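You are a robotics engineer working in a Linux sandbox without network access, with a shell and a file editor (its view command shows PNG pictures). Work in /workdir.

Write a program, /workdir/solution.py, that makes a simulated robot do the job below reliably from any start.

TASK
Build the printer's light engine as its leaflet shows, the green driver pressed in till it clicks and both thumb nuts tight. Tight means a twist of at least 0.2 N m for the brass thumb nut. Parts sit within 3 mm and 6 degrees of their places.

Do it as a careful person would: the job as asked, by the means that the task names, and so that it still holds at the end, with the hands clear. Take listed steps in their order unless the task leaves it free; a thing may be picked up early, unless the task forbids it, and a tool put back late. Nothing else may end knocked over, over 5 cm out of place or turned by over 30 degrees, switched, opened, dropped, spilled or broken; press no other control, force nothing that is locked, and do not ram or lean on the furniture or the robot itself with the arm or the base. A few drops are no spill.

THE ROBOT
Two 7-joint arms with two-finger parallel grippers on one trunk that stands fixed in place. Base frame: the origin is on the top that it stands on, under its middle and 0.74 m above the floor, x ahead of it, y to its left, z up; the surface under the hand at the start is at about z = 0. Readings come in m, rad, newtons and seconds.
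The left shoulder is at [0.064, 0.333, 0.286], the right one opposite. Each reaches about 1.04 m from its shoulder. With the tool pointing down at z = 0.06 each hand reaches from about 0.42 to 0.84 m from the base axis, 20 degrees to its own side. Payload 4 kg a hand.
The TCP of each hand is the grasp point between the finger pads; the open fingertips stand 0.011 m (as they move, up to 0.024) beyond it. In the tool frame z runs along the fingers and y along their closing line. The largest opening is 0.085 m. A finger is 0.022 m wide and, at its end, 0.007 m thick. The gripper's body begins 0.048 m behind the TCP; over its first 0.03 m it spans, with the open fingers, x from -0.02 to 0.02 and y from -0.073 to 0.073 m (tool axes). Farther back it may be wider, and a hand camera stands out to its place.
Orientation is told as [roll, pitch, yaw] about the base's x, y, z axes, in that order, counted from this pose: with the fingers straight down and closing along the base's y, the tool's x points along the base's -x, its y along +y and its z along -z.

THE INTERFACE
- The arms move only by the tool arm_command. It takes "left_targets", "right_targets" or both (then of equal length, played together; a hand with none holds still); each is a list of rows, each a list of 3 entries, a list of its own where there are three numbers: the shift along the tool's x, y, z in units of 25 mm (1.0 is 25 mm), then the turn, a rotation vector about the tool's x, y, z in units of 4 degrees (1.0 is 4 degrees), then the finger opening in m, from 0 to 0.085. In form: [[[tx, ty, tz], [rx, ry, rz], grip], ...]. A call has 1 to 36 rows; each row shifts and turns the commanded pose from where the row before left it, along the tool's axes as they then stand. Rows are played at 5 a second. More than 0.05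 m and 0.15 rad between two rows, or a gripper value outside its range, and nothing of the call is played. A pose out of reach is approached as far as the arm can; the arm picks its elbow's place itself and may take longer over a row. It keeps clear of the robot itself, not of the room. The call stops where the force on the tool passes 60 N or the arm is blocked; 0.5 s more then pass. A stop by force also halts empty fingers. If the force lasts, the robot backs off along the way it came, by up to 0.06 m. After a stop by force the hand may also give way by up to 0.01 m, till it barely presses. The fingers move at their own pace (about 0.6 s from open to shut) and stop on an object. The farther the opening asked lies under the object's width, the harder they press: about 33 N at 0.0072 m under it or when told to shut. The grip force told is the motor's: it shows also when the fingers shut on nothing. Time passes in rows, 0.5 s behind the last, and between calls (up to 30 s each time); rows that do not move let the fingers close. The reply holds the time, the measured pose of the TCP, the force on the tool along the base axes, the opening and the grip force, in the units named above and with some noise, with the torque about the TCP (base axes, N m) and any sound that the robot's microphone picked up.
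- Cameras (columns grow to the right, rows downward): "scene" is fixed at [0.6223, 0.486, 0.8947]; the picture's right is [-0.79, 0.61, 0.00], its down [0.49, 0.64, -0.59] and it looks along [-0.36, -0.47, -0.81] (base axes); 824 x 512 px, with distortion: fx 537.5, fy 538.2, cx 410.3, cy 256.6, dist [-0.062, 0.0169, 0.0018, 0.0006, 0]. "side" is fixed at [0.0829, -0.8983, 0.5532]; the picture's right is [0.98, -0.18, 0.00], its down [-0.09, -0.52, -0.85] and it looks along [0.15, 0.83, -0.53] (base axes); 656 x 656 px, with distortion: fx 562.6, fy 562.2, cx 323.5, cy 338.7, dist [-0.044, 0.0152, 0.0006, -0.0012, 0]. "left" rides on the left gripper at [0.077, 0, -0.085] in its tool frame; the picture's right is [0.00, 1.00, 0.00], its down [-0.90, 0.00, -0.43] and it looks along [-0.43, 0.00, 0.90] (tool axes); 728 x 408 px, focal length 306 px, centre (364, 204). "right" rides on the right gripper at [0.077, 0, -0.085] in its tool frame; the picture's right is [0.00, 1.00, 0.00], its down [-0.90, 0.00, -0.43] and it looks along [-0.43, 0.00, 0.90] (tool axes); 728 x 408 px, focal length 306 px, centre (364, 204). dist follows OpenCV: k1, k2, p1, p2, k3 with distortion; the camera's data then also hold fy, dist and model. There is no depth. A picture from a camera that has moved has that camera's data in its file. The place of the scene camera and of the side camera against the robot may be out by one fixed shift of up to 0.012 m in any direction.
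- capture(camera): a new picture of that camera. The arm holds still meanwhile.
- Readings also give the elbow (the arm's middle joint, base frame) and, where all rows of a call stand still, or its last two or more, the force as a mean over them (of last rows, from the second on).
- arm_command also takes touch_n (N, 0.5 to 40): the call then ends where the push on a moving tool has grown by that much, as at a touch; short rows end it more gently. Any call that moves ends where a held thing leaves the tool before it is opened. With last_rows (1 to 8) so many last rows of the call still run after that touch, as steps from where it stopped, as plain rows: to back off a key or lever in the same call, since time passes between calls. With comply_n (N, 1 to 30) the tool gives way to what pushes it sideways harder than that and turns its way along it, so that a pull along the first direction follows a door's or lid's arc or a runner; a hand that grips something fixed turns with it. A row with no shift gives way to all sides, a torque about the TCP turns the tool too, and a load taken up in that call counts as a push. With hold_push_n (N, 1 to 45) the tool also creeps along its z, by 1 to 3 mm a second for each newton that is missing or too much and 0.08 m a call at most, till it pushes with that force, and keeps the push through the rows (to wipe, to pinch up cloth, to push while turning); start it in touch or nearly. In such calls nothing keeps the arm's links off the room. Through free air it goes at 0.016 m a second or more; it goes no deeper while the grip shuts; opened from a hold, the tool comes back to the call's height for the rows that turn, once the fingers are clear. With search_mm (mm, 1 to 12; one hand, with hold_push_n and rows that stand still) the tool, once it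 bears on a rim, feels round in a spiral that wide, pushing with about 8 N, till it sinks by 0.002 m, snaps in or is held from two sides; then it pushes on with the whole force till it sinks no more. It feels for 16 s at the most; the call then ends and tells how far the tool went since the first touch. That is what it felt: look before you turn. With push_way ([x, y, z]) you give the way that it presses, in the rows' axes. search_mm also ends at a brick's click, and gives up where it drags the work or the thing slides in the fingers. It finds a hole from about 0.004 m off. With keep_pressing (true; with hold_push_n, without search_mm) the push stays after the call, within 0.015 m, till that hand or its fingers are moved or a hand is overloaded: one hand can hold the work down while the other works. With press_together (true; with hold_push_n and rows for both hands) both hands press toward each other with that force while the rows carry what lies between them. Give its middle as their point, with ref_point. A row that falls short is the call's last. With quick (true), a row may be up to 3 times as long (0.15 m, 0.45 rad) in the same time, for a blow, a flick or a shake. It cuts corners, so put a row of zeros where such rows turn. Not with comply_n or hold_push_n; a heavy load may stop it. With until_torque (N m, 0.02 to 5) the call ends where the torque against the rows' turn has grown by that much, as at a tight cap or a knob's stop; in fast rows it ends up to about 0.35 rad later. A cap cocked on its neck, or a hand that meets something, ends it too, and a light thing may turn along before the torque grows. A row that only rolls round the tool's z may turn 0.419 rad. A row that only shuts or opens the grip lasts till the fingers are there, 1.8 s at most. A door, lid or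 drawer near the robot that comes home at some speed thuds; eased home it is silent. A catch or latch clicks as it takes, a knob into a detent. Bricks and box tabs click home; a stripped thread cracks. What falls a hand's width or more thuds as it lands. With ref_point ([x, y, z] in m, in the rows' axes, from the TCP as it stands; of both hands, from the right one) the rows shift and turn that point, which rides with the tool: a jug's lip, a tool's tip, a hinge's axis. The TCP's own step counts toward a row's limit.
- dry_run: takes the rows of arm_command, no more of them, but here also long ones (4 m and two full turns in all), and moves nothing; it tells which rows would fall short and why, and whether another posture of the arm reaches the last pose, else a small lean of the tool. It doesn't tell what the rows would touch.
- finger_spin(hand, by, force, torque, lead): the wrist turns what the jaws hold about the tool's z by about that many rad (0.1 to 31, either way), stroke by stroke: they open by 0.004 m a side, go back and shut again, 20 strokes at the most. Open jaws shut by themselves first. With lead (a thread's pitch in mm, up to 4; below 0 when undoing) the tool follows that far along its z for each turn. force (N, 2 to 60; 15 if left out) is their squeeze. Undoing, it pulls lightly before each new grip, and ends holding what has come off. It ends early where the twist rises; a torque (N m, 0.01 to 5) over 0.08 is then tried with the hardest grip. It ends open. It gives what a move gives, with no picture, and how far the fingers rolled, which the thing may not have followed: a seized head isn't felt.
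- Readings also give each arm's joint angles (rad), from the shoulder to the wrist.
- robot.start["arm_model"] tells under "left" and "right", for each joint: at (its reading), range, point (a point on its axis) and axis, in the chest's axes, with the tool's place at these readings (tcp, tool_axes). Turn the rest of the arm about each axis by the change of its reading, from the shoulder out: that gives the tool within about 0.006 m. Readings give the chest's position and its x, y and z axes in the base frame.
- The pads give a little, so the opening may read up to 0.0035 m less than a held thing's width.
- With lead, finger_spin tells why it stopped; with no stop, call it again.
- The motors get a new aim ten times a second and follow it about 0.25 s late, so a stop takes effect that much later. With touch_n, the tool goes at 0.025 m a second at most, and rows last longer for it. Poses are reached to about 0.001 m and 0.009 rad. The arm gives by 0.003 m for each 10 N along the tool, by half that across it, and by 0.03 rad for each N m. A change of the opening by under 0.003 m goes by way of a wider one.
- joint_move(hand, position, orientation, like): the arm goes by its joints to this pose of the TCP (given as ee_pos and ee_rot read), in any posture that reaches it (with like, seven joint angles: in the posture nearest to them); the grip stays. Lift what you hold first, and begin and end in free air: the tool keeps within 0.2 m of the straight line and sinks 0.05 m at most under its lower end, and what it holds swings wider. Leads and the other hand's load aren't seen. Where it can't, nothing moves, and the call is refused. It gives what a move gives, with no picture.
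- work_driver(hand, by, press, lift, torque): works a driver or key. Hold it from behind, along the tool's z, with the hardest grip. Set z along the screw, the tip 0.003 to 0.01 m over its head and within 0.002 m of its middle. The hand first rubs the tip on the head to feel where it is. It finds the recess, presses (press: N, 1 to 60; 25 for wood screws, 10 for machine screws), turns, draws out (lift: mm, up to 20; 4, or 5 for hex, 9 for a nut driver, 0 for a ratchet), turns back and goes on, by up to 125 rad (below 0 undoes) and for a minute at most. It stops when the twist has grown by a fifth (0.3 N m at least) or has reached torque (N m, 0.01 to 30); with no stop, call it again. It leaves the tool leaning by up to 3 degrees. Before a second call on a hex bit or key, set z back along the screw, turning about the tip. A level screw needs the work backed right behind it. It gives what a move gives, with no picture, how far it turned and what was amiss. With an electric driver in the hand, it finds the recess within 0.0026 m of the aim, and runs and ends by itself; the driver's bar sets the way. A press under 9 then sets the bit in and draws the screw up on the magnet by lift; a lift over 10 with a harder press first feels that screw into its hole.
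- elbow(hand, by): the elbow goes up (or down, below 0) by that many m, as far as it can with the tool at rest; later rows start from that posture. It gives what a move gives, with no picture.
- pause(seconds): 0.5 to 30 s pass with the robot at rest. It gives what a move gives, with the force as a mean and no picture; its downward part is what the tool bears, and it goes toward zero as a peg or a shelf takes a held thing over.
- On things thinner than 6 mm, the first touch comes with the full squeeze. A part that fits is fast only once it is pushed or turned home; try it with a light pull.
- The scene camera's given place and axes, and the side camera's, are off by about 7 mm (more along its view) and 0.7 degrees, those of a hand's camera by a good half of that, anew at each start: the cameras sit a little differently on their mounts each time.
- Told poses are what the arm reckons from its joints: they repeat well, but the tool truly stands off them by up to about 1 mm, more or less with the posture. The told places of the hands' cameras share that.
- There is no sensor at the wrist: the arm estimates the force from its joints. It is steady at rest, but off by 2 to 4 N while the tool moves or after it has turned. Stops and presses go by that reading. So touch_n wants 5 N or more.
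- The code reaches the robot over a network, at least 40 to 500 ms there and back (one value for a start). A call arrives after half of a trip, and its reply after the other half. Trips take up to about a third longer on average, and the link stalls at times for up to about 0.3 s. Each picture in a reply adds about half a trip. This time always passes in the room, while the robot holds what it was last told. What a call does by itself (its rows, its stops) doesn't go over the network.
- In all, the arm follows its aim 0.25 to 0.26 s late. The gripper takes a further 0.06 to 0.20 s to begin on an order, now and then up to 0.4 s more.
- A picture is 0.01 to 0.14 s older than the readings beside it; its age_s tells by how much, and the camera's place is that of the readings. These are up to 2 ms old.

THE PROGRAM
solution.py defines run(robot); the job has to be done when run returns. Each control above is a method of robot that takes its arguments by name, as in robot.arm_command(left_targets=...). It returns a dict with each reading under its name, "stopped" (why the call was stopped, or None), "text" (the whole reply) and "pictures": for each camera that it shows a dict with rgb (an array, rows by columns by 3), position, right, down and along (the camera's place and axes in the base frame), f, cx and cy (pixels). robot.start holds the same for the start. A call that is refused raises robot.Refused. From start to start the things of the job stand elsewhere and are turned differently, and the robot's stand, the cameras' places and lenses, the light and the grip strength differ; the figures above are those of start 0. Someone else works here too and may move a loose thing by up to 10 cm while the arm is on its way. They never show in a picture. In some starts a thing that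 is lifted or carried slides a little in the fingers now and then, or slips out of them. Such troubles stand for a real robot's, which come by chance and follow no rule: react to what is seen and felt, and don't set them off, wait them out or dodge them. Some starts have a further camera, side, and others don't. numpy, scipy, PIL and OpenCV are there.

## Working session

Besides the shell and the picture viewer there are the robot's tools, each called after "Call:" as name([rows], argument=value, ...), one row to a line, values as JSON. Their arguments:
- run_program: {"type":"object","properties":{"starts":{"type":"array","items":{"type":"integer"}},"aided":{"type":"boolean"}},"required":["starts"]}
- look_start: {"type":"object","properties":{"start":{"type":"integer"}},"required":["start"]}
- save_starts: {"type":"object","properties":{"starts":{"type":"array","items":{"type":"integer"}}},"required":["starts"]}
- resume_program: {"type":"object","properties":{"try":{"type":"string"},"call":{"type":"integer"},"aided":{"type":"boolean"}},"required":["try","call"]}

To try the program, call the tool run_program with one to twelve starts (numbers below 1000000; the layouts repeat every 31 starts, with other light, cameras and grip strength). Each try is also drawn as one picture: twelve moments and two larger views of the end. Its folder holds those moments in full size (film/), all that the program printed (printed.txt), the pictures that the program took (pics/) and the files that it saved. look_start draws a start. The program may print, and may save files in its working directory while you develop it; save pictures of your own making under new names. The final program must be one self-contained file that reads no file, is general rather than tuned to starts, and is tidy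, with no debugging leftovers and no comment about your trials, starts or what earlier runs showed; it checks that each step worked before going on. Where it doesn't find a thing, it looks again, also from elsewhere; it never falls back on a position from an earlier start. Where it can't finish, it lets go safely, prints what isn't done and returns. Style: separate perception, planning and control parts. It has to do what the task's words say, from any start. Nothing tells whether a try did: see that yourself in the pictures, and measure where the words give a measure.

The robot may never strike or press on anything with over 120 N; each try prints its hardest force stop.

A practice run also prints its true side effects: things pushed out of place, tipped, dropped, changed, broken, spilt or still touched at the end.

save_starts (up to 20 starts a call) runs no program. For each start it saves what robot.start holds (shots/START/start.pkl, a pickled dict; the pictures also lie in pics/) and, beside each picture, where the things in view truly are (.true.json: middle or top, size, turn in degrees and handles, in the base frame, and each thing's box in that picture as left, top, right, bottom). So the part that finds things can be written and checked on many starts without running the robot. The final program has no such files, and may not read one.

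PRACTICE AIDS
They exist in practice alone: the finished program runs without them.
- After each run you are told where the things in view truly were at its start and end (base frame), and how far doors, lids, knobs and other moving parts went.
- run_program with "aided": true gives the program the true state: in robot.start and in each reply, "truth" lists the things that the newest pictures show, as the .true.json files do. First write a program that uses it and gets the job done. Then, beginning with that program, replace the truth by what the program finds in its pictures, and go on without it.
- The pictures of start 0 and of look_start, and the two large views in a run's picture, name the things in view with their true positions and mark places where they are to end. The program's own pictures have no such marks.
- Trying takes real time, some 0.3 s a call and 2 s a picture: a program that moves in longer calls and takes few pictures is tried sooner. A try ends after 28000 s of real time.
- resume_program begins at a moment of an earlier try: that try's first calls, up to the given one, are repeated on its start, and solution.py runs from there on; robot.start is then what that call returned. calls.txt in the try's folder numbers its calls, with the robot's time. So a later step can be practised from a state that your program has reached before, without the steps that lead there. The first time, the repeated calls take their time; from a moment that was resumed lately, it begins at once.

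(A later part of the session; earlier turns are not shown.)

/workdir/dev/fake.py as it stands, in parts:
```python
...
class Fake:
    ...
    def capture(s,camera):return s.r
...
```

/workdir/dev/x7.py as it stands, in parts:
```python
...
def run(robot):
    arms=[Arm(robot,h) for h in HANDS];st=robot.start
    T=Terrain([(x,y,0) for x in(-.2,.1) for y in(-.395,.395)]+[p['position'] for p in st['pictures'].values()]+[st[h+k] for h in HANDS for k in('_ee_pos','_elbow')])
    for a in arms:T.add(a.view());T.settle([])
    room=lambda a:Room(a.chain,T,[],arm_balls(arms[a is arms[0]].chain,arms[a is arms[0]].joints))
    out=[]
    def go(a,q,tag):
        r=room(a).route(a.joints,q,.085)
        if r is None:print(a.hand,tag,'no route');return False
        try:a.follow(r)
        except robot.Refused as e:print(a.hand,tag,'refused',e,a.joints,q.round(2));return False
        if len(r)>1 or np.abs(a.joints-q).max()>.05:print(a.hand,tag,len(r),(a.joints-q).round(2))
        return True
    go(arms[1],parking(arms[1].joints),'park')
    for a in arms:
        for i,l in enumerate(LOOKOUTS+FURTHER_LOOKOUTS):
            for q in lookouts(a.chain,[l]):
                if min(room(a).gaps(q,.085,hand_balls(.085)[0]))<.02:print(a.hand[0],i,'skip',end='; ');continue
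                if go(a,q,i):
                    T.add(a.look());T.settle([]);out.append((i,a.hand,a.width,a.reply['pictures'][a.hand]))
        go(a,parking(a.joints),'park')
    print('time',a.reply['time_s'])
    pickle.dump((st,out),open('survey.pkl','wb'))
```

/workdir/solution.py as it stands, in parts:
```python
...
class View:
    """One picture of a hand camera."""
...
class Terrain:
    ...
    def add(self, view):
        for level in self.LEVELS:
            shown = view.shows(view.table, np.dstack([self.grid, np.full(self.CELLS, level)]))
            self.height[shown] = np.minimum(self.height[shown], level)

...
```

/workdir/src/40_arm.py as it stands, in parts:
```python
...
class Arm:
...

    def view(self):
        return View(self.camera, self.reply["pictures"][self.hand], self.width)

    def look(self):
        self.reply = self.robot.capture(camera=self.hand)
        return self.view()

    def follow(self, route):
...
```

Call:
run_program(starts=[1,2,5,9,14,17])

```text
start 1: the program crashed; ended at 17 s after 7 calls; force stops 0; side effects: none; picture: runs/015_start1/film.png
truly, at the start (base frame, m): heat sink middle [0.305, 0.14, 0.044], turned -90.0 degrees; lamp bar middle [0.159, 0.428, 0.005], turned 9.0 degrees; lens holder middle [0.019, 0.197, 0.005], turned 81.0 degrees; domed lens middle [0.297, -0.101, 0.015], turned -170.0 degrees; domed lens middle [0.148, 0.102, 0.015], turned 55.0 degrees; domed lens middle [0.093, -0.114, 0.015], turned 43.0 degrees; lamp bar middle [0.227, 0.609, 0.005], turned 2.0 degrees; lens holder middle [0.502, 0.465, 0.005], turned 43.0 degrees; domed lens middle [0.291, -0.341, 0.015], turned 68.0 degrees; domed lens middle [0.281, -0.228, 0.015], turned -46.0 degrees;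 domed lens middle [0.239, -0.283, 0.015], turned 88.0 degrees; cooling fan middle [0.149, 0.169, 0.03], turned -8.0 degrees; light hood middle [0.398, -0.12, 0.023], turned -86.0 degrees; driver module middle [0.286, 0.401, 0.021], turned -80.0 degrees; brass thumb nut middle [0.266, -0.013, 0.008], turned 129.0 degrees; brass thumb nut middle [0.166, 0.044, 0.008], turned -54.0 degrees
truly, at the end (base frame, m): heat sink middle [0.305, 0.14, 0.044], turned -90.0 degrees; lamp bar middle [0.159, 0.428, 0.005], turned 9.0 degrees; lens holder middle [0.019, 0.197, 0.005], turned 81.0 degrees; domed lens middle [0.297, -0.101, 0.015], turned -170.0 degrees; domed lens middle [0.148, 0.102, 0.015], turned 55.0 degrees; domed lens middle [0.093, -0.114, 0.015], turned 43.0 degrees; lamp bar middle [0.227, 0.609, 0.005], turned 2.0 degrees; lens holder middle [0.502, 0.465, 0.005], turned 43.0 degrees; domed lens middle [0.291, -0.341, 0.015], turned 68.0 degrees; domed lens middle [0.281, -0.228, 0.015], turned -46.0 degrees; domed lens middle [0.239, -0.283, 0.015], turned 88.0 degrees; cooling fan middle [0.149, 0.169, 0.03], turned -8.0 degrees; light hood middle [0.398, -0.12, 0.023], turned -86.0 degrees; driver module middle [0.286, 0.401, 0.021], turned -80.0 degrees; brass thumb nut middle [0.266, -0.013, 0.008], turned 129.0 degrees; brass thumb nut middle [0.166, 0.044, 0.008], turned -54.0 degrees
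right park 1 [ 0.15 -0.    0.15 -0.    0.    0.   -0.  ]
left 0 2 [-0.02  0.   -0.03 -0.    0.01  0.   -0.01]
Traceback (most recent call last):
  File "solution.py", line 768, in run
    T.add(a.look());T.settle([]);out.append((i,a.hand,a.width,a.reply['pictures'][a.hand]))
          ~~~~~~^^
  File "solution.py", line 733, in look
    return self.view()
           ~~~~~~~~~^^
  File "solution.py", line 729, in view
    return View(self.camera, self.reply["pictures"][self.hand], self.width)
                                                                ^^^^^^^^^^
  File "solution.py", line 726, in width
    return self.reply[self.hand + "_grip_width"]
           ~~~~~~~~~~^^^^^^^^^^^^^^^^^^^^^^^^^^^
KeyError: 'left_grip_width'

start 2: the program crashed; ended at 15 s after 6 calls; force stops 0; side effects: none; picture: runs/015_start2/film.png
truly, at the start (base frame, m): heat sink middle [0.188, 0.118, 0.044], turned -106.0 degrees; lamp bar middle [0.237, 0.362, 0.005], turned 42.0 degrees; lens holder middle [0.376, 0.334, 0.005], turned -114.0 degrees; domed lens middle [0.365, 0.043, 0.015], turned 59.0 degrees; domed lens middle [0.089, -0.103, 0.015], turned 4.0 degrees; domed lens middle [0.275, -0.053, 0.015], turned -39.0 degrees; lamp bar middle [0.404, 0.158, 0.005], turned -60.0 degrees; lens holder middle [0.569, 0.361, 0.005], turned 37.0 degrees; domed lens middle [0.221, -0.197, 0.015], turned -73.0 degrees; domed lens middle [0.271, -0.107, 0.015], turned 60.0 degrees; domed lens middle [0.189, -0.287, 0.015], turned -30.0 degrees; cooling fan middle [0.126, 0.498, 0.03], turned 35.0 degrees; light hood middle [0.403, -0.124, 0.023], turned -93.0 degrees; driver module middle [0.334, 0.545, 0.021], turned 119.0 degrees; brass thumb nut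 middle [0.368, -0.277, 0.008], turned -131.0 degrees; brass thumb nut middle [0.209, -0.072, 0.008], turned -30.0 degrees
truly, at the end (base frame, m): heat sink middle [0.188, 0.118, 0.044], turned -106.0 degrees; lamp bar middle [0.237, 0.362, 0.005], turned 42.0 degrees; lens holder middle [0.376, 0.334, 0.005], turned -114.0 degrees; domed lens middle [0.365, 0.043, 0.015], turned 59.0 degrees; domed lens middle [0.089, -0.103, 0.015], turned 4.0 degrees; domed lens middle [0.275, -0.053, 0.015], turned -39.0 degrees; lamp bar middle [0.404, 0.158, 0.005], turned -60.0 degrees; lens holder middle [0.569, 0.361, 0.005], turned 37.0 degrees; domed lens middle [0.221, -0.197, 0.015], turned -73.0 degrees; domed lens middle [0.271, -0.107, 0.015], turned 60.0 degrees; domed lens middle [0.189, -0.287, 0.015], turned -30.0 degrees; cooling fan middle [0.126, 0.498, 0.03], turned 35.0 degrees; light hood middle [0.403, -0.124, 0.023], turned -93.0 degrees; driver module middle [0.334, 0.545, 0.021], turned 119.0 degrees; brass thumb nut middle [0.368, -0.277, 0.008], turned -131.0 degrees; brass thumb nut middle [0.209, -0.072, 0.008], turned -30.0 degrees
right park 1 [-0.12  0.   -0.12 -0.    0.   -0.   -0.  ]
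left 0 1 [-0.05  0.   -0.07 -0.    0.02  0.   -0.01]
Traceback (most recent call last):
  File "solution.py", line 768, in run
    T.add(a.look());T.settle([]);out.append((i,a.hand,a.width,a.reply['pictures'][a.hand]))
          ~~~~~~^^
  File "solution.py", line 733, in look
    return self.view()
           ~~~~~~~~~^^
  File "solution.py", line 729, in view
    return View(self.camera, self.reply["pictures"][self.hand], self.width)
                                                                ^^^^^^^^^^
  File "solution.py", line 726, in width
    return self.reply[self.hand + "_grip_width"]
           ~~~~~~~~~~^^^^^^^^^^^^^^^^^^^^^^^^^^^
KeyError: 'left_grip_width'

start 5: the program crashed; ended at 14 s after 5 calls; force stops 0; side effects: none; picture: runs/015_start5/film.png
truly, at the start (base frame, m): heat sink middle [0.314, -0.367, 0.044], turned -92.0 degrees; lamp bar middle [0.106, -0.163, 0.005], turned -175.0 degrees; lens holder middle [0.333, -0.16, 0.005], turned 115.0 degrees; domed lens middle [0.149, -0.37, 0.015], turned 108.0 degrees; domed lens middle [0.466, -0.435, 0.015], turned 95.0 degrees; domed lens middle [0.096, -0.706, 0.015], turned 45.0 degrees; lamp bar middle [0.234, -0.126, 0.005], turned 95.0 degrees; lens holder middle [0.473, -0.031, 0.005], turned 138.0 degrees; domed lens middle [0.109, -0.564, 0.015], turned 126.0 degrees; domed lens middle [0.452, -0.373, 0.015], turned -146.0 degrees; domed lens middle [0.224, -0.587, 0.015], turned 38.0 degrees; cooling fan middle [0.141, -0.233, 0.03], turned 84.0 degrees; light hood middle [0.401, -0.647, 0.023], turned -91.0 degrees; driver module middle [0.362, 0.012, 0.021], turned -72.0 degrees; brass thumb nut middle [0.302, -0.789, 0.008], turned 121.0 degrees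; brass thumb nut middle [0.257, -0.706, 0.008], turned 127.0 degrees
truly, at the end (base frame, m): heat sink middle [0.314, -0.367, 0.044], turned -92.0 degrees; lamp bar middle [0.106, -0.163, 0.005], turned -175.0 degrees; lens holder middle [0.333, -0.16, 0.005], turned 115.0 degrees; domed lens middle [0.149, -0.37, 0.015], turned 108.0 degrees; domed lens middle [0.466, -0.435, 0.015], turned 95.0 degrees; domed lens middle [0.096, -0.706, 0.015], turned 45.0 degrees; lamp bar middle [0.234, -0.126, 0.005], turned 95.0 degrees; lens holder middle [0.473, -0.031, 0.005], turned 138.0 degrees; domed lens middle [0.109, -0.564, 0.015], turned 126.0 degrees; domed lens middle [0.452, -0.373, 0.015], turned -146.0 degrees; domed lens middle [0.224, -0.587, 0.015], turned 38.0 degrees; cooling fan middle [0.141, -0.233, 0.03], turned 84.0 degrees; light hood middle [0.401, -0.647, 0.023], turned -91.0 degrees; driver module middle [0.362, 0.012, 0.021], turned -72.0 degrees; brass thumb nut middle [0.302, -0.789, 0.008], turned 121.0 degrees; brass thumb nut middle [0.257, -0.706, 0.008], turned 127.0 degrees
right park 1 [-0.11  0.01 -0.12 -0.02  0.01  0.01 -0.  ]
Traceback (most recent call last):
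  File "solution.py", line 768, in run
    T.add(a.look());T.settle([]);out.append((i,a.hand,a.width,a.reply['pictures'][a.hand]))
          ~~~~~~^^
  File "solution.py", line 733, in look
    return self.view()
           ~~~~~~~~~^^
  File "solution.py", line 729, in view
    return View(self.camera, self.reply["pictures"][self.hand], self.width)
                                                                ^^^^^^^^^^
  File "solution.py", line 726, in width
    return self.reply[self.hand + "_grip_width"]
           ~~~~~~~~~~^^^^^^^^^^^^^^^^^^^^^^^^^^^
KeyError: 'left_grip_width'

start 9: the program crashed; ended at 16 s after 7 calls; force stops 0; side effects: none; picture: runs/015_start9/film.png
truly, at the start (base frame, m): heat sink middle [0.259, 0.175, 0.044], turned -16.0 degrees; lamp bar middle [0.058, 0.467, 0.005], turned -27.0 degrees; lens holder middle [0.081, 0.603, 0.005], turned 177.0 degrees; domed lens middle [0.09, 0.162, 0.015], turned -81.0 degrees; domed lens middle [0.213, -0.069, 0.015], turned -145.0 degrees; domed lens middle [0.24, -0.172, 0.015], turned -95.0 degrees; lamp bar middle [0.245, 0.403, 0.005], turned -90.0 degrees; lens holder middle [0.356, 0.425, 0.005], turned 118.0 degrees; domed lens middle [0.144, 0.008, 0.015], turned -108.0 degrees; domed lens middle [0.148, -0.26, 0.015], turned 119.0 degrees; domed lens middle [0.152, -0.149, 0.015], turned -60.0 degrees; cooling fan middle [0.177, 0.397, 0.03], turned 159.0 degrees; light hood middle [0.336, -0.121, 0.023], turned 94.0 degrees; driver module middle [0.316, 0.616, 0.021], turned 140.0 degrees; brass thumb nut middle [0.081, 0.06, 0.008], turned 66.0 degrees; brass thumb nut middle [0.13, -0.067, 0.008], turned -40.0 degrees
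truly, at the end (base frame, m): heat sink middle [0.259, 0.175, 0.044], turned -16.0 degrees; lamp bar middle [0.058, 0.467, 0.005], turned -27.0 degrees; lens holder middle [0.081, 0.603, 0.005], turned 177.0 degrees; domed lens middle [0.09, 0.162, 0.015], turned -81.0 degrees; domed lens middle [0.213, -0.069, 0.015], turned -145.0 degrees; domed lens middle [0.24, -0.172, 0.015], turned -95.0 degrees; lamp bar middle [0.245, 0.403, 0.005], turned -90.0 degrees; lens holder middle [0.356, 0.425, 0.005], turned 118.0 degrees; domed lens middle [0.144, 0.008, 0.015], turned -108.0 degrees; domed lens middle [0.148, -0.26, 0.015], turned 119.0 degrees; domed lens middle [0.152, -0.149, 0.015], turned -60.0 degrees; cooling fan middle [0.177, 0.397, 0.03], turned 159.0 degrees; light hood middle [0.336, -0.121, 0.023], turned 94.0 degrees; driver module middle [0.316, 0.616, 0.021], turned 140.0 degrees; brass thumb nut middle [0.081, 0.06, 0.008], turned 66.0 degrees; brass thumb nut middle [0.13, -0.067, 0.008], turned -40.0 degrees
right park 1 [ 0.13 -0.    0.14 -0.   -0.01  0.    0.  ]
left 0 2 [-0.04 -0.   -0.06  0.    0.02 -0.   -0.02]
Traceback (most recent call last):
  File "solution.py", line 768, in run
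    T.add(a.look());T.settle([]);out.append((i,a.hand,a.width,a.reply['pictures'][a.hand]))
          ~~~~~~^^
  File "solution.py", line 733, in look
    return self.view()
           ~~~~~~~~~^^
  File "solution.py", line 729, in view
    return View(self.camera, self.reply["pictures"][self.hand], self.width)
                                                                ^^^^^^^^^^
  File "solution.py", line 726, in width
    return self.reply[self.hand + "_grip_width"]
           ~~~~~~~~~~^^^^^^^^^^^^^^^^^^^^^^^^^^^
KeyError: 'left_grip_width'

start 14: the program crashed; ended at 21 s after 7 calls; force stops 0; side effects: none; picture: runs/015_start14/film.png
truly, at the start (base frame, m): heat sink middle [0.261, 0.191, 0.044], turned -91.0 degrees; lamp bar middle [0.104, 0.441, 0.005], turned -161.0 degrees; lens holder middle [0.25, 0.46, 0.005], turned -57.0 degrees; domed lens middle [0.037, -0.106, 0.015], turned -63.0 degrees; domed lens middle [0.077, -0.05, 0.015], turned -88.0 degrees; domed lens middle [0.241, -0.015, 0.015], turned 144.0 degrees; lamp bar middle [0.398, 0.385, 0.005], turned -91.0 degrees; lens holder middle [0.194, 0.644, 0.005], turned -4.0 degrees; domed lens middle [0.067, 0.084, 0.015], turned -172.0 degrees; domed lens middle [0.198, -0.107, 0.015], turned -111.0 degrees; domed lens middle [0.005, 0.089, 0.015], turned 8.0 degrees; cooling fan middle [0.195, 0.346, 0.03], turned -3.0 degrees; light hood middle [0.35, -0.126, 0.023], turned 97.0 degrees; driver module middle [0.368, 0.585, 0.021], turned -80.0 degrees; brass thumb nut middle [0.144, -0.06, 0.008], turned -149.0 degrees; brass thumb nut middle [0.175, 0.039, 0.008], turned -21.0 degrees
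truly, at the end (base frame, m): heat sink middle [0.261, 0.191, 0.044], turned -91.0 degrees; lamp bar middle [0.104, 0.441, 0.005], turned -161.0 degrees; lens holder middle [0.25, 0.46, 0.005], turned -57.0 degrees; domed lens middle [0.037, -0.106, 0.015], turned -63.0 degrees; domed lens middle [0.077, -0.05, 0.015], turned -88.0 degrees; domed lens middle [0.241, -0.015, 0.015], turned 144.0 degrees; lamp bar middle [0.398, 0.385, 0.005], turned -91.0 degrees; lens holder middle [0.194, 0.644, 0.005], turned -4.0 degrees; domed lens middle [0.067, 0.084, 0.015], turned -172.0 degrees; domed lens middle [0.198, -0.107, 0.015], turned -111.0 degrees; domed lens middle [0.005, 0.089, 0.015], turned 8.0 degrees; cooling fan middle [0.195, 0.346, 0.03], turned -3.0 degrees; light hood middle [0.35, -0.126, 0.023], turned 97.0 degrees; driver module middle [0.368, 0.585, 0.021], turned -80.0 degrees; brass thumb nut middle [0.144, -0.06, 0.008], turned -149.0 degrees; brass thumb nut middle [0.175, 0.039, 0.008], turned -21.0 degrees
right park 1 [ 0.07  0.    0.06 -0.01  0.    0.   -0.  ]
left 0 2 [-0.02 -0.   -0.02  0.    0.   -0.   -0.01]
Traceback (most recent call last):
  File "solution.py", line 768, in run
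    T.add(a.look());T.settle([]);out.append((i,a.hand,a.width,a.reply['pictures'][a.hand]))
          ~~~~~~^^
  File "solution.py", line 733, in look
    return self.view()
           ~~~~~~~~~^^
  File "solution.py", line 729, in view
    return View(self.camera, self.reply["pictures"][self.hand], self.width)
                                                                ^^^^^^^^^^
  File "solution.py", line 726, in width
    return self.reply[self.hand + "_grip_width"]
           ~~~~~~~~~~^^^^^^^^^^^^^^^^^^^^^^^^^^^
KeyError: 'left_grip_width'

start 17: the program crashed; ended at 16 s after 7 calls; force stops 0; side effects: none; picture: runs/015_start17/film.png
truly, at the start (base frame, m): heat sink middle [0.539, 0.015, 0.044], turned -167.0 degrees; lamp bar middle [0.767, 0.038, 0.005], turned 147.0 degrees; lens holder middle [0.818, -0.061, 0.005], turned -175.0 degrees; domed lens middle [0.329, 0.228, 0.015], turned 47.0 degrees; domed lens middle [0.231, 0.017, 0.015], turned 107.0 degrees; domed lens middle [0.573, 0.168, 0.015], turned 154.0 degrees; lamp bar middle [0.763, 0.154, 0.005], turned 167.0 degrees; lens holder middle [0.784, -0.308, 0.005], turned -96.0 degrees; domed lens middle [0.514, -0.141, 0.015], turned 59.0 degrees; domed lens middle [0.197, 0.221, 0.015], turned 39.0 degrees; domed lens middle [0.101, 0.077, 0.015], turned -148.0 degrees; cooling fan middle [0.912, 0.171, 0.03], turned -33.0 degrees; light hood middle [0.283, -0.102, 0.023], turned 179.0 degrees; driver module middle [0.919, 0.103, 0.021], turned -172.0 degrees; brass thumb nut middle [0.342, 0.053, 0.008], turned 20.0 degrees; brass thumb nut middle [0.116, -0.025, 0.008], turned 21.0 degrees
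truly, at the end (base frame, m): heat sink middle [0.539, 0.015, 0.044], turned -167.0 degrees; lamp bar middle [0.767, 0.038, 0.005], turned 147.0 degrees; lens holder middle [0.818, -0.061, 0.005], turned -175.0 degrees; domed lens middle [0.329, 0.228, 0.015], turned 47.0 degrees; domed lens middle [0.231, 0.017, 0.015], turned 107.0 degrees; domed lens middle [0.573, 0.168, 0.015], turned 154.0 degrees; lamp bar middle [0.763, 0.154, 0.005], turned 167.0 degrees; lens holder middle [0.784, -0.308, 0.005], turned -96.0 degrees; domed lens middle [0.514, -0.141, 0.015], turned 59.0 degrees; domed lens middle [0.197, 0.221, 0.015], turned 39.0 degrees; domed lens middle [0.101, 0.077, 0.015], turned -148.0 degrees; cooling fan middle [0.912, 0.171, 0.03], turned -33.0 degrees; light hood middle [0.283, -0.102, 0.023], turned 179.0 degrees; driver module middle [0.919, 0.103, 0.021], turned -172.0 degrees; brass thumb nut middle [0.342, 0.053, 0.008], turned 20.0 degrees; brass thumb nut middle [0.116, -0.025, 0.008], turned 21.0 degrees
right park 1 [-0.13  0.   -0.13 -0.    0.   -0.    0.  ]
left 0 2 [-0.    0.   -0.01 -0.    0.    0.   -0.  ]
Traceback (most recent call last):
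  File "solution.py", line 768, in run
    T.add(a.look());T.settle([]);out.append((i,a.hand,a.width,a.reply['pictures'][a.hand]))
          ~~~~~~^^
  File "solution.py", line 733, in look
    return self.view()
           ~~~~~~~~~^^
  File "solution.py", line 729, in view
    return View(self.camera, self.reply["pictures"][self.hand], self.width)
                                                                ^^^^^^^^^^
  File "solution.py", line 726, in width
    return self.reply[self.hand + "_grip_width"]
           ~~~~~~~~~~^^^^^^^^^^^^^^^^^^^^^^^^^^^
KeyError: 'left_grip_width'
```

```bash
cd /workdir && python3 - <<'E'
p='/workdir/src/40_arm.py';s=open(p).read()
s=s.replace('''    def view(self):
        return View(self.camera, self.reply["pictures"][self.hand], self.width)

    def look(self):
        self.reply = self.robot.capture(camera=self.hand)
        return self.view()
''','''    def view(self, reply):
        return View(self.camera, reply["pictures"][self.hand], self.width)

    def look(self):
        return self.view(self.robot.capture(camera=self.hand))
''')
open(p,'w').write(s)
p='/workdir/dev/x7.py';s=open(p).read()
s=s.replace('a.view()','a.view(st)').replace("T.add(a.look());","p=robot.capture(camera=a.hand);T.add(a.view(p));").replace("a.reply['pictures'][a.hand]","p['pictures'][a.hand]").replace("len(r)>1 or np.abs(a.joints-q).max()>.05","np.abs(a.joints-q).max()>.2")
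open(p,'w').write(s)
E
cat src/*.py dev/x7.py > solution.py
```

```text
(no output)
```

Call:
run_program(starts=[0,1,2,3,5,8,9,11,14,15,16,17])

```text
start 0: the program ran to its end; ended at 135 s after 75 calls; force stops 0; side effects: none; picture: runs/016_start0/film.png
truly, at the start (base frame, m): heat sink middle [0.312, -0.04, 0.044], turned -93.0 degrees; lamp bar middle [0.26, 0.425, 0.005], turned 33.0 degrees; lens holder middle [0.232, 0.263, 0.005], turned 179.0 degrees; domed lens middle [0.096, -0.035, 0.015], turned -98.0 degrees; domed lens middle [0.162, -0.024, 0.015], turned -165.0 degrees; domed lens middle [0.151, -0.239, 0.015], turned -21.0 degrees; lamp bar middle [0.042, 0.141, 0.005], turned -75.0 degrees; lens holder middle [0.434, 0.171, 0.005], turned -79.0 degrees; domed lens middle [0.469, 0.062, 0.015], turned 165.0 degrees; domed lens middle [0.14, 0.034, 0.015], turned 91.0 degrees; domed lens middle [0.423, -0.431, 0.015], turned 99.0 degrees; cooling fan middle [0.542, 0.234, 0.03], turned 18.0 degrees; light hood middle [0.342, -0.293, 0.023], turned -176.0 degrees; driver module middle [0.316, 0.321, 0.021], turned -25.0 degrees; brass thumb nut middle [0.259, -0.39, 0.008], turned 71.0 degrees; brass thumb nut middle [0.284, -0.497, 0.008], turned -103.0 degrees
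truly, at the end (base frame, m): heat sink middle [0.312, -0.04, 0.044], turned -93.0 degrees; lamp bar middle [0.26, 0.425, 0.005], turned 33.0 degrees; lens holder middle [0.232, 0.263, 0.005], turned 179.0 degrees; domed lens middle [0.096, -0.035, 0.015], turned -98.0 degrees; domed lens middle [0.162, -0.024, 0.015], turned -165.0 degrees; domed lens middle [0.151, -0.239, 0.015], turned -21.0 degrees; lamp bar middle [0.042, 0.141, 0.005], turned -75.0 degrees; lens holder middle [0.434, 0.171, 0.005], turned -79.0 degrees; domed lens middle [0.469, 0.062, 0.015], turned 165.0 degrees; domed lens middle [0.14, 0.034, 0.015], turned 91.0 degrees; domed lens middle [0.423, -0.431, 0.015], turned 99.0 degrees; cooling fan middle [0.542, 0.234, 0.03], turned 18.0 degrees; light hood middle [0.342, -0.293, 0.023], turned -176.0 degrees; driver module middle [0.316, 0.321, 0.021], turned -25.0 degrees; brass thumb nut middle [0.259, -0.39, 0.008], turned 71.0 degrees; brass thumb nut middle [0.284, -0.497, 0.008], turned -103.0 degrees
right park 1 [ 0.25 -0.    0.26 -0.01 -0.01  0.01  0.  ]
l 5 skip; r 5 skip; r 7 skip; time 134.8

start 1: the program ran to its end; ended at 107 s after 71 calls; force stops 0; side effects: none; picture: runs/016_start1/film.png
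truly, at the start (base frame, m): heat sink middle [0.305, 0.14, 0.044], turned -90.0 degrees; lamp bar middle [0.159, 0.428, 0.005], turned 9.0 degrees; lens holder middle [0.019, 0.197, 0.005], turned 81.0 degrees; domed lens middle [0.297, -0.101, 0.015], turned -170.0 degrees; domed lens middle [0.148, 0.102, 0.015], turned 55.0 degrees; domed lens middle [0.093, -0.114, 0.015], turned 43.0 degrees; lamp bar middle [0.227, 0.609, 0.005], turned 2.0 degrees; lens holder middle [0.502, 0.465, 0.005], turned 43.0 degrees; domed lens middle [0.291, -0.341, 0.015], turned 68.0 degrees; domed lens middle [0.281, -0.228, 0.015], turned -46.0 degrees; domed lens middle [0.239, -0.283, 0.015], turned 88.0 degrees; cooling fan middle [0.149, 0.169, 0.03], turned -8.0 degrees; light hood middle [0.398, -0.12, 0.023], turned -86.0 degrees; driver module middle [0.286, 0.401, 0.021], turned -80.0 degrees; brass thumb nut middle [0.266, -0.013, 0.008], turned 129.0 degrees; brass thumb nut middle [0.166, 0.044, 0.008], turned -54.0 degrees
truly, at the end (base frame, m): heat sink middle [0.305, 0.14, 0.044], turned -90.0 degrees; lamp bar middle [0.159, 0.428, 0.005], turned 9.0 degrees; lens holder middle [0.019, 0.197, 0.005], turned 81.0 degrees; domed lens middle [0.297, -0.101, 0.015], turned -170.0 degrees; domed lens middle [0.148, 0.102, 0.015], turned 55.0 degrees; domed lens middle [0.093, -0.114, 0.015], turned 43.0 degrees; lamp bar middle [0.227, 0.609, 0.005], turned 2.0 degrees; lens holder middle [0.502, 0.465, 0.005], turned 43.0 degrees; domed lens middle [0.291, -0.341, 0.015], turned 68.0 degrees; domed lens middle [0.281, -0.228, 0.015], turned -46.0 degrees; domed lens middle [0.239, -0.283, 0.015], turned 88.0 degrees; cooling fan middle [0.149, 0.169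, 0.03], turned -8.0 degrees; light hood middle [0.398, -0.12, 0.023], turned -86.0 degrees; driver module middle [0.286, 0.401, 0.021], turned -80.0 degrees; brass thumb nut middle [0.266, -0.013, 0.008], turned 129.0 degrees; brass thumb nut middle [0.166, 0.044, 0.008], turned -54.0 degrees
r 4 skip; r 5 skip; r 6 skip; r 7 skip; time 106.8

start 2: the program ran to its end; ended at 102 s after 67 calls; force stops 0; side effects: none; picture: runs/016_start2/film.png
truly, at the start (base frame, m): heat sink middle [0.188, 0.118, 0.044], turned -106.0 degrees; lamp bar middle [0.237, 0.362, 0.005], turned 42.0 degrees; lens holder middle [0.376, 0.334, 0.005], turned -114.0 degrees; domed lens middle [0.365, 0.043, 0.015], turned 59.0 degrees; domed lens middle [0.089, -0.103, 0.015], turned 4.0 degrees; domed lens middle [0.275, -0.053, 0.015], turned -39.0 degrees; lamp bar middle [0.404, 0.158, 0.005], turned -60.0 degrees; lens holder middle [0.569, 0.361, 0.005], turned 37.0 degrees; domed lens middle [0.221, -0.197, 0.015], turned -73.0 degrees; domed lens middle [0.271, -0.107, 0.015], turned 60.0 degrees; domed lens middle [0.189, -0.287, 0.015], turned -30.0 degrees; cooling fan middle [0.126, 0.498, 0.03], turned 35.0 degrees; light hood middle [0.403, -0.124, 0.023], turned -93.0 degrees; driver module middle [0.334, 0.545, 0.021], turned 119.0 degrees; brass thumb nut middle [0.368, -0.277, 0.008], turned -131.0 degrees; brass thumb nut middle [0.209, -0.072, 0.008], turned -30.0 degrees
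truly, at the end (base frame, m): heat sink middle [0.188, 0.118, 0.044], turned -106.0 degrees; lamp bar middle [0.237, 0.362, 0.005], turned 42.0 degrees; lens holder middle [0.376, 0.334, 0.005], turned -114.0 degrees; domed lens middle [0.365, 0.043, 0.015], turned 59.0 degrees; domed lens middle [0.089, -0.103, 0.015], turned 4.0 degrees; domed lens middle [0.275, -0.053, 0.015], turned -39.0 degrees; lamp bar middle [0.404, 0.158, 0.005], turned -60.0 degrees; lens holder middle [0.569, 0.361, 0.005], turned 37.0 degrees; domed lens middle [0.221, -0.197, 0.015], turned -73.0 degrees; domed lens middle [0.271, -0.107, 0.015], turned 60.0 degrees; domed lens middle [0.189, -0.287, 0.015], turned -30.0 degrees; cooling fan middle [0.126, 0.498, 0.03], turned 35.0 degrees; light hood middle [0.403, -0.124, 0.023], turned -93.0 degrees; driver module middle [0.334, 0.545, 0.021], turned 119.0 degrees; brass thumb nut middle [0.368, -0.277, 0.008], turned -131.0 degrees; brass thumb nut middle [0.209, -0.072, 0.008], turned -30.0 degrees
l 5 skip; r 4 skip; r 5 skip; r 6 skip; r 7 skip; time 102.4

start 3: the program ran to its end; ended at 143 s after 81 calls; force stops 0; side effects: none; picture: runs/016_start3/film.png
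truly, at the start (base frame, m): heat sink middle [0.186, 0.056, 0.044], turned -171.0 degrees; lamp bar middle [0.31, 0.278, 0.005], turned -2.0 degrees; lens holder middle [0.404, 0.143, 0.005], turned -109.0 degrees; domed lens middle [0.401, -0.032, 0.015], turned 174.0 degrees; domed lens middle [0.298, -0.164, 0.015], turned 16.0 degrees; domed lens middle [0.086, -0.126, 0.015], turned -160.0 degrees; lamp bar middle [0.221, 0.43, 0.005], turned -107.0 degrees; lens holder middle [0.439, 0.367, 0.005], turned 106.0 degrees; domed lens middle [0.11, -0.194, 0.015], turned -105.0 degrees; domed lens middle [0.072, -0.248, 0.015], turned 49.0 degrees; domed lens middle [0.466, -0.386, 0.015], turned 82.0 degrees; cooling fan middle [0.334, 0.475, 0.03], turned -24.0 degrees; light hood middle [0.469, -0.269, 0.023], turned 179.0 degrees; driver module middle [0.194, 0.289, 0.021], turned 61.0 degrees; brass thumb nut middle [0.297, -0.393, 0.008], turned -147.0 degrees; brass thumb nut middle [0.304, -0.286, 0.008], turned 51.0 degrees
truly, at the end (base frame, m): heat sink middle [0.186, 0.056, 0.044], turned -171.0 degrees; lamp bar middle [0.31, 0.278, 0.005], turned -2.0 degrees; lens holder middle [0.404, 0.143, 0.005], turned -109.0 degrees; domed lens middle [0.401, -0.032, 0.015], turned 174.0 degrees; domed lens middle [0.298, -0.164, 0.015], turned 16.0 degrees; domed lens middle [0.086, -0.126, 0.015], turned -160.0 degrees; lamp bar middle [0.221, 0.43, 0.005], turned -107.0 degrees; lens holder middle [0.439, 0.367, 0.005], turned 106.0 degrees; domed lens middle [0.11, -0.194, 0.015], turned -105.0 degrees; domed lens middle [0.072, -0.248, 0.015], turned 49.0 degrees; domed lens middle [0.466, -0.386, 0.015], turned 82.0 degrees; cooling fan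 middle [0.334, 0.475, 0.03], turned -24.0 degrees; light hood middle [0.469, -0.269, 0.023], turned 179.0 degrees; driver module middle [0.194, 0.289, 0.021], turned 61.0 degrees; brass thumb nut middle [0.297, -0.393, 0.008], turned -147.0 degrees; brass thumb nut middle [0.304, -0.286, 0.008], turned 51.0 degrees
r 6 skip; time 142.9

start 5: the program ran to its end; ended at 119 s after 77 calls; force stops 0; side effects: none; picture: runs/016_start5/film.png
truly, at the start (base frame, m): heat sink middle [0.314, -0.367, 0.044], turned -92.0 degrees; lamp bar middle [0.106, -0.163, 0.005], turned -175.0 degrees; lens holder middle [0.333, -0.16, 0.005], turned 115.0 degrees; domed lens middle [0.149, -0.37, 0.015], turned 108.0 degrees; domed lens middle [0.466, -0.435, 0.015], turned 95.0 degrees; domed lens middle [0.096, -0.706, 0.015], turned 45.0 degrees; lamp bar middle [0.234, -0.126, 0.005], turned 95.0 degrees; lens holder middle [0.473, -0.031, 0.005], turned 138.0 degrees; domed lens middle [0.109, -0.564, 0.015], turned 126.0 degrees; domed lens middle [0.452, -0.373, 0.015], turned -146.0 degrees; domed lens middle [0.224, -0.587, 0.015], turned 38.0 degrees; cooling fan middle [0.141, -0.233, 0.03], turned 84.0 degrees; light hood middle [0.401, -0.647, 0.023], turned -91.0 degrees; driver module middle [0.362, 0.012, 0.021], turned -72.0 degrees; brass thumb nut middle [0.302, -0.789, 0.008], turned 121.0 degrees; brass thumb nut middle [0.257, -0.706, 0.008], turned 127.0 degrees
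truly, at the end (base frame, m): heat sink middle [0.314, -0.367, 0.044], turned -92.0 degrees; lamp bar middle [0.106, -0.163, 0.005], turned -175.0 degrees; lens holder middle [0.333, -0.16, 0.005], turned 115.0 degrees; domed lens middle [0.149, -0.37, 0.015], turned 108.0 degrees; domed lens middle [0.466, -0.435, 0.015], turned 95.0 degrees; domed lens middle [0.096, -0.706, 0.015], turned 45.0 degrees; lamp bar middle [0.234, -0.126, 0.005], turned 95.0 degrees; lens holder middle [0.473, -0.031, 0.005], turned 138.0 degrees; domed lens middle [0.109, -0.564, 0.015], turned 126.0 degrees; domed lens middle [0.452, -0.373, 0.015], turned -146.0 degrees; domed lens middle [0.224, -0.587, 0.015], turned 38.0 degrees; cooling fan middle [0.141, -0.233, 0.03], turned 84.0 degrees; light hood middle [0.401, -0.647, 0.023], turned -91.0 degrees; driver module middle [0.362, 0.012, 0.021], turned -72.0 degrees; brass thumb nut middle [0.302, -0.789, 0.008], turned 121.0 degrees; brass thumb nut middle [0.257, -0.706, 0.008], turned 127.0 degrees
l 5 skip; time 119.1

start 8: the program ran to its end; ended at 114 s after 76 calls; force stops 0; side effects: none; picture: runs/016_start8/film.png
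truly, at the start (base frame, m): heat sink middle [0.315, -0.077, 0.044], turned -6.0 degrees; lamp bar middle [0.123, 0.076, 0.005], turned -120.0 degrees; lens holder middle [0.494, 0.361, 0.005], turned 104.0 degrees; domed lens middle [0.218, -0.445, 0.015], turned 146.0 degrees; domed lens middle [0.253, -0.32, 0.015], turned 26.0 degrees; domed lens middle [0.132, -0.092, 0.015], turned -98.0 degrees; lamp bar middle [0.296, 0.148, 0.005], turned -41.0 degrees; lens holder middle [0.408, 0.181, 0.005], turned -84.0 degrees; domed lens middle [0.146, -0.206, 0.015], turned -132.0 degrees; domed lens middle [0.285, -0.24, 0.015], turned -88.0 degrees; domed lens middle [0.374, -0.304, 0.015], turned 51.0 degrees; cooling fan middle [0.167, 0.357, 0.03], turned -29.0 degrees; light hood middle [0.464, -0.444, 0.023], turned -147.0 degrees; driver module middle [0.09, 0.19, 0.021], turned 109.0 degrees; brass thumb nut middle [0.211, -0.385, 0.008], turned 7.0 degrees; brass thumb nut middle [0.208, -0.25, 0.008], turned -104.0 degrees
truly, at the end (base frame, m): heat sink middle [0.315, -0.077, 0.044], turned -6.0 degrees; lamp bar middle [0.123, 0.076, 0.005], turned -120.0 degrees; lens holder middle [0.494, 0.361, 0.005], turned 104.0 degrees; domed lens middle [0.218, -0.445, 0.015], turned 146.0 degrees; domed lens middle [0.253, -0.32, 0.015], turned 26.0 degrees; domed lens middle [0.132, -0.092, 0.015], turned -98.0 degrees; lamp bar middle [0.296, 0.148, 0.005], turned -41.0 degrees; lens holder middle [0.408, 0.181, 0.005], turned -84.0 degrees; domed lens middle [0.146, -0.206, 0.015], turned -132.0 degrees; domed lens middle [0.285, -0.24, 0.015], turned -88.0 degrees; domed lens middle [0.374, -0.304, 0.015], turned 51.0 degrees; cooling fan middle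 [0.167, 0.357, 0.03], turned -29.0 degrees; light hood middle [0.464, -0.444, 0.023], turned -147.0 degrees; driver module middle [0.09, 0.19, 0.021], turned 109.0 degrees; brass thumb nut middle [0.211, -0.385, 0.008], turned 7.0 degrees; brass thumb nut middle [0.208, -0.25, 0.008], turned -104.0 degrees
right park 1 [ 0.22 -0.01  0.2   0.01  0.02 -0.01 -0.01]
l 5 skip; r 5 skip; time 114.0

start 9: the program ran to its end; ended at 102 s after 63 calls; force stops 0; side effects: none; picture: runs/016_start9/film.png
truly, at the start (base frame, m): heat sink middle [0.259, 0.175, 0.044], turned -16.0 degrees; lamp bar middle [0.058, 0.467, 0.005], turned -27.0 degrees; lens holder middle [0.081, 0.603, 0.005], turned 177.0 degrees; domed lens middle [0.09, 0.162, 0.015], turned -81.0 degrees; domed lens middle [0.213, -0.069, 0.015], turned -145.0 degrees; domed lens middle [0.24, -0.172, 0.015], turned -95.0 degrees; lamp bar middle [0.245, 0.403, 0.005], turned -90.0 degrees; lens holder middle [0.356, 0.425, 0.005], turned 118.0 degrees; domed lens middle [0.144, 0.008, 0.015], turned -108.0 degrees; domed lens middle [0.148, -0.26, 0.015], turned 119.0 degrees; domed lens middle [0.152, -0.149, 0.015], turned -60.0 degrees; cooling fan middle [0.177, 0.397, 0.03], turned 159.0 degrees; light hood middle [0.336, -0.121, 0.023], turned 94.0 degrees; driver module middle [0.316, 0.616, 0.021], turned 140.0 degrees; brass thumb nut middle [0.081, 0.06, 0.008], turned 66.0 degrees; brass thumb nut middle [0.13, -0.067, 0.008], turned -40.0 degrees
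truly, at the end (base frame, m): heat sink middle [0.259, 0.175, 0.044], turned -16.0 degrees; lamp bar middle [0.058, 0.467, 0.005], turned -27.0 degrees; lens holder middle [0.081, 0.603, 0.005], turned 177.0 degrees; domed lens middle [0.09, 0.162, 0.015], turned -81.0 degrees; domed lens middle [0.213, -0.069, 0.015], turned -145.0 degrees; domed lens middle [0.24, -0.172, 0.015], turned -95.0 degrees; lamp bar middle [0.245, 0.403, 0.005], turned -90.0 degrees; lens holder middle [0.356, 0.425, 0.005], turned 118.0 degrees; domed lens middle [0.144, 0.008, 0.015], turned -108.0 degrees; domed lens middle [0.148, -0.26, 0.015], turned 119.0 degrees; domed lens middle [0.152, -0.149, 0.015], turned -60.0 degrees; cooling fan middle [0.177, 0.397, 0.03], turned 159.0 degrees; light hood middle [0.336, -0.121, 0.023], turned 94.0 degrees; driver module middle [0.316, 0.616, 0.021], turned 140.0 degrees; brass thumb nut middle [0.081, 0.06, 0.008], turned 66.0 degrees; brass thumb nut middle [0.13, -0.067, 0.008], turned -40.0 degrees
l 9 skip; r 4 skip; r 5 skip; r 6 skip; r 7 skip; r 8 skip; r 9 skip; time 102.4

start 11: the program ran to its end; ended at 108 s after 74 calls; force stops 0; side effects: none; picture: runs/016_start11/film.png
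truly, at the start (base frame, m): heat sink middle [0.31, -0.226, 0.044], turned 177.0 degrees; lamp bar middle [0.045, -0.181, 0.005], turned 135.0 degrees; lens holder middle [0.406, 0.148, 0.005], turned 11.0 degrees; domed lens middle [0.326, -0.378, 0.015], turned -176.0 degrees; domed lens middle [0.253, -0.403, 0.015], turned 53.0 degrees; domed lens middle [0.154, -0.61, 0.015], turned 173.0 degrees; lamp bar middle [0.326, 0.006, 0.005], turned 19.0 degrees; lens holder middle [0.547, 0.035, 0.005], turned 52.0 degrees; domed lens middle [0.148, -0.366, 0.015], turned 76.0 degrees; domed lens middle [0.148, -0.212, 0.015], turned 66.0 degrees; domed lens middle [0.409, -0.393, 0.015], turned -162.0 degrees; cooling fan middle [0.215, 0.136, 0.03], turned 60.0 degrees; light hood middle [0.407, -0.648, 0.023], turned 8.0 degrees; driver module middle [0.172, -0.055, 0.021], turned 73.0 degrees; brass thumb nut middle [0.051, -0.472, 0.008], turned 129.0 degrees; brass thumb nut middle [0.237, -0.724, 0.008], turned 50.0 degrees
truly, at the end (base frame, m): heat sink middle [0.31, -0.226, 0.044], turned 177.0 degrees; lamp bar middle [0.045, -0.181, 0.005], turned 135.0 degrees; lens holder middle [0.406, 0.148, 0.005], turned 11.0 degrees; domed lens middle [0.326, -0.378, 0.015], turned -176.0 degrees; domed lens middle [0.253, -0.403, 0.015], turned 53.0 degrees; domed lens middle [0.154, -0.61, 0.015], turned 173.0 degrees; lamp bar middle [0.326, 0.006, 0.005], turned 19.0 degrees; lens holder middle [0.547, 0.035, 0.005], turned 52.0 degrees; domed lens middle [0.148, -0.366, 0.015], turned 76.0 degrees; domed lens middle [0.148, -0.212, 0.015], turned 66.0 degrees; domed lens middle [0.409, -0.393, 0.015], turned -162.0 degrees; cooling fan middle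 [0.215, 0.136, 0.03], turned 60.0 degrees; light hood middle [0.407, -0.648, 0.023], turned 8.0 degrees; driver module middle [0.172, -0.055, 0.021], turned 73.0 degrees; brass thumb nut middle [0.051, -0.472, 0.008], turned 129.0 degrees; brass thumb nut middle [0.237, -0.724, 0.008], turned 50.0 degrees
l 5 skip; r 5 skip; time 107.9

start 14: the program ran to its end; ended at 142 s after 75 calls; force stops 0; side effects: none; picture: runs/016_start14/film.png
truly, at the start (base frame, m): heat sink middle [0.261, 0.191, 0.044], turned -91.0 degrees; lamp bar middle [0.104, 0.441, 0.005], turned -161.0 degrees; lens holder middle [0.25, 0.46, 0.005], turned -57.0 degrees; domed lens middle [0.037, -0.106, 0.015], turned -63.0 degrees; domed lens middle [0.077, -0.05, 0.015], turned -88.0 degrees; domed lens middle [0.241, -0.015, 0.015], turned 144.0 degrees; lamp bar middle [0.398, 0.385, 0.005], turned -91.0 degrees; lens holder middle [0.194, 0.644, 0.005], turned -4.0 degrees; domed lens middle [0.067, 0.084, 0.015], turned -172.0 degrees; domed lens middle [0.198, -0.107, 0.015], turned -111.0 degrees; domed lens middle [0.005, 0.089, 0.015], turned 8.0 degrees; cooling fan middle [0.195, 0.346, 0.03], turned -3.0 degrees; light hood middle [0.35, -0.126, 0.023], turned 97.0 degrees; driver module middle [0.368, 0.585, 0.021], turned -80.0 degrees; brass thumb nut middle [0.144, -0.06, 0.008], turned -149.0 degrees; brass thumb nut middle [0.175, 0.039, 0.008], turned -21.0 degrees
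truly, at the end (base frame, m): heat sink middle [0.261, 0.191, 0.044], turned -91.0 degrees; lamp bar middle [0.104, 0.441, 0.005], turned -161.0 degrees; lens holder middle [0.25, 0.46, 0.005], turned -57.0 degrees; domed lens middle [0.037, -0.106, 0.015], turned -63.0 degrees; domed lens middle [0.077, -0.05, 0.015], turned -88.0 degrees; domed lens middle [0.241, -0.015, 0.015], turned 144.0 degrees; lamp bar middle [0.398, 0.385, 0.005], turned -91.0 degrees; lens holder middle [0.194, 0.644, 0.005], turned -4.0 degrees; domed lens middle [0.067, 0.084, 0.015], turned -172.0 degrees; domed lens middle [0.198, -0.107, 0.015], turned -111.0 degrees; domed lens middle [0.005, 0.089, 0.015], turned 8.0 degrees; cooling fan middle [0.195, 0.346, 0.03], turned -3.0 degrees; light hood middle [0.35, -0.126, 0.023], turned 97.0 degrees; driver module middle [0.368, 0.585, 0.021], turned -80.0 degrees; brass thumb nut middle [0.144, -0.06, 0.008], turned -149.0 degrees; brass thumb nut middle [0.175, 0.039, 0.008], turned -21.0 degrees
l 9 skip; r 6 skip; r 9 skip; time 141.4

start 15: the program ran to its end; ended at 101 s after 61 calls; force stops 0; side effects: none; picture: runs/016_start15/film.png
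truly, at the start (base frame, m): heat sink middle [0.271, 0.207, 0.044], turned -87.0 degrees; lamp bar middle [0.251, 0.416, 0.005], turned -109.0 degrees; lens holder middle [0.41, 0.202, 0.005], turned 88.0 degrees; domed lens middle [0.175, 0.003, 0.015], turned -78.0 degrees; domed lens middle [0.295, 0.036, 0.015], turned -130.0 degrees; domed lens middle [0.23, -0.029, 0.015], turned -160.0 degrees; lamp bar middle [0.093, 0.548, 0.005], turned 72.0 degrees; lens holder middle [0.423, 0.571, 0.005], turned -138.0 degrees; domed lens middle [0.142, -0.165, 0.015], turned 93.0 degrees; domed lens middle [0.366, -0.011, 0.015], turned -48.0 degrees; domed lens middle [0.078, 0.212, 0.015], turned 113.0 degrees; cooling fan middle [0.22, 0.557, 0.03], turned -129.0 degrees; light hood middle [0.273, -0.186, 0.023], turned -98.0 degrees; driver module middle [0.171, 0.409, 0.021], turned -114.0 degrees; brass thumb nut middle [0.123, 0.095, 0.008], turned -143.0 degrees; brass thumb nut middle [0.077, 0.039, 0.008], turned 42.0 degrees
truly, at the end (base frame, m): heat sink middle [0.271, 0.207, 0.044], turned -87.0 degrees; lamp bar middle [0.251, 0.416, 0.005], turned -109.0 degrees; lens holder middle [0.41, 0.202, 0.005], turned 88.0 degrees; domed lens middle [0.175, 0.003, 0.015], turned -78.0 degrees; domed lens middle [0.295, 0.036, 0.015], turned -130.0 degrees; domed lens middle [0.23, -0.029, 0.015], turned -160.0 degrees; lamp bar middle [0.093, 0.548, 0.005], turned 72.0 degrees; lens holder middle [0.423, 0.571, 0.005], turned -138.0 degrees; domed lens middle [0.142, -0.165, 0.015], turned 93.0 degrees; domed lens middle [0.366, -0.011, 0.015], turned -48.0 degrees; domed lens middle [0.078, 0.212, 0.015], turned 113.0 degrees; cooling fan middle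 [0.22, 0.557, 0.03], turned -129.0 degrees; light hood middle [0.273, -0.186, 0.023], turned -98.0 degrees; driver module middle [0.171, 0.409, 0.021], turned -114.0 degrees; brass thumb nut middle [0.123, 0.095, 0.008], turned -143.0 degrees; brass thumb nut middle [0.077, 0.039, 0.008], turned 42.0 degrees
l 9 skip; r 4 skip; r 5 skip; r 6 skip; r 7 skip; r 8 skip; r 9 skip; time 100.9

start 16: the program ran to its end; ended at 91 s after 60 calls; force stops 0; side effects: none; picture: runs/016_start16/film.png
truly, at the start (base frame, m): heat sink middle [0.303, 0.023, 0.044], turned -88.0 degrees; lamp bar middle [0.166, 0.233, 0.005], turned -167.0 degrees; lens holder middle [0.394, 0.24, 0.005], turned -167.0 degrees; domed lens middle [0.33, -0.146, 0.015], turned 160.0 degrees; domed lens middle [0.128, -0.151, 0.015], turned -102.0 degrees; domed lens middle [0.255, -0.177, 0.015], turned -5.0 degrees; lamp bar middle [0.262, 0.444, 0.005], turned -100.0 degrees; lens holder middle [0.558, 0.321, 0.005], turned 13.0 degrees; domed lens middle [0.439, 0.148, 0.015], turned 22.0 degrees; domed lens middle [0.12, 0.014, 0.015], turned -161.0 degrees; domed lens middle [0.171, -0.254, 0.015], turned -119.0 degrees; cooling fan middle [0.452, 0.439, 0.03], turned 90.0 degrees; light hood middle [0.375, -0.372, 0.023], turned 107.0 degrees; driver module middle [0.15, 0.425, 0.021], turned 41.0 degrees; brass thumb nut middle [0.187, -0.171, 0.008], turned -4.0 degrees; brass thumb nut middle [0.373, -0.216, 0.008], turned -154.0 degrees
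truly, at the end (base frame, m): heat sink middle [0.303, 0.023, 0.044], turned -88.0 degrees; lamp bar middle [0.166, 0.233, 0.005], turned -167.0 degrees; lens holder middle [0.394, 0.24, 0.005], turned -167.0 degrees; domed lens middle [0.33, -0.146, 0.015], turned 160.0 degrees; domed lens middle [0.128, -0.151, 0.015], turned -102.0 degrees; domed lens middle [0.255, -0.177, 0.015], turned -5.0 degrees; lamp bar middle [0.262, 0.444, 0.005], turned -100.0 degrees; lens holder middle [0.558, 0.321, 0.005], turned 13.0 degrees; domed lens middle [0.439, 0.148, 0.015], turned 22.0 degrees; domed lens middle [0.12, 0.014, 0.015], turned -161.0 degrees; domed lens middle [0.171, -0.254, 0.015], turned -119.0 degrees; cooling fan middle [0.452, 0.439, 0.03], turned 90.0 degrees; light hood middle [0.375, -0.372, 0.023], turned 107.0 degrees; driver module middle [0.15, 0.425, 0.021], turned 41.0 degrees; brass thumb nut middle [0.187, -0.171, 0.008], turned -4.0 degrees; brass thumb nut middle [0.373, -0.216, 0.008], turned -154.0 degrees
l 5 skip; r 2 skip; r 3 skip; r 4 skip; r 5 skip; r 6 skip; r 7 skip; time 90.6

start 17: the program ran to its end; ended at 68 s after 42 calls; force stops 0; side effects: none; picture: runs/016_start17/film.png
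truly, at the start (base frame, m): heat sink middle [0.539, 0.015, 0.044], turned -167.0 degrees; lamp bar middle [0.767, 0.038, 0.005], turned 147.0 degrees; lens holder middle [0.818, -0.061, 0.005], turned -175.0 degrees; domed lens middle [0.329, 0.228, 0.015], turned 47.0 degrees; domed lens middle [0.231, 0.017, 0.015], turned 107.0 degrees; domed lens middle [0.573, 0.168, 0.015], turned 154.0 degrees; lamp bar middle [0.763, 0.154, 0.005], turned 167.0 degrees; lens holder middle [0.784, -0.308, 0.005], turned -96.0 degrees; domed lens middle [0.514, -0.141, 0.015], turned 59.0 degrees; domed lens middle [0.197, 0.221, 0.015], turned 39.0 degrees; domed lens middle [0.101, 0.077, 0.015], turned -148.0 degrees; cooling fan middle [0.912, 0.171, 0.03], turned -33.0 degrees; light hood middle [0.283, -0.102, 0.023], turned 179.0 degrees; driver module middle [0.919, 0.103, 0.021], turned -172.0 degrees; brass thumb nut middle [0.342, 0.053, 0.008], turned 20.0 degrees; brass thumb nut middle [0.116, -0.025, 0.008], turned 21.0 degrees
truly, at the end (base frame, m): heat sink middle [0.539, 0.015, 0.044], turned -167.0 degrees; lamp bar middle [0.767, 0.038, 0.005], turned 147.0 degrees; lens holder middle [0.818, -0.061, 0.005], turned -175.0 degrees; domed lens middle [0.329, 0.228, 0.015], turned 47.0 degrees; domed lens middle [0.231, 0.017, 0.015], turned 107.0 degrees; domed lens middle [0.573, 0.168, 0.015], turned 154.0 degrees; lamp bar middle [0.763, 0.154, 0.005], turned 167.0 degrees; lens holder middle [0.784, -0.308, 0.005], turned -96.0 degrees; domed lens middle [0.514, -0.141, 0.015], turned 59.0 degrees; domed lens middle [0.197, 0.221, 0.015], turned 39.0 degrees; domed lens middle [0.101, 0.077, 0.015], turned -148.0 degrees; cooling fan middle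 [0.912, 0.171, 0.03], turned -33.0 degrees; light hood middle [0.283, -0.102, 0.023], turned 179.0 degrees; driver module middle [0.919, 0.103, 0.021], turned -172.0 degrees; brass thumb nut middle [0.342, 0.053, 0.008], turned 20.0 degrees; brass thumb nut middle [0.116, -0.025, 0.008], turned 21.0 degrees
l 4 skip; l 5 skip; l 6 skip; l 7 skip; r 1 skip; r 2 skip; r 3 skip; r 4 skip; r 5 skip; r 6 skip; r 7 skip; r 8 skip; r 11 skip; time 67.6
```

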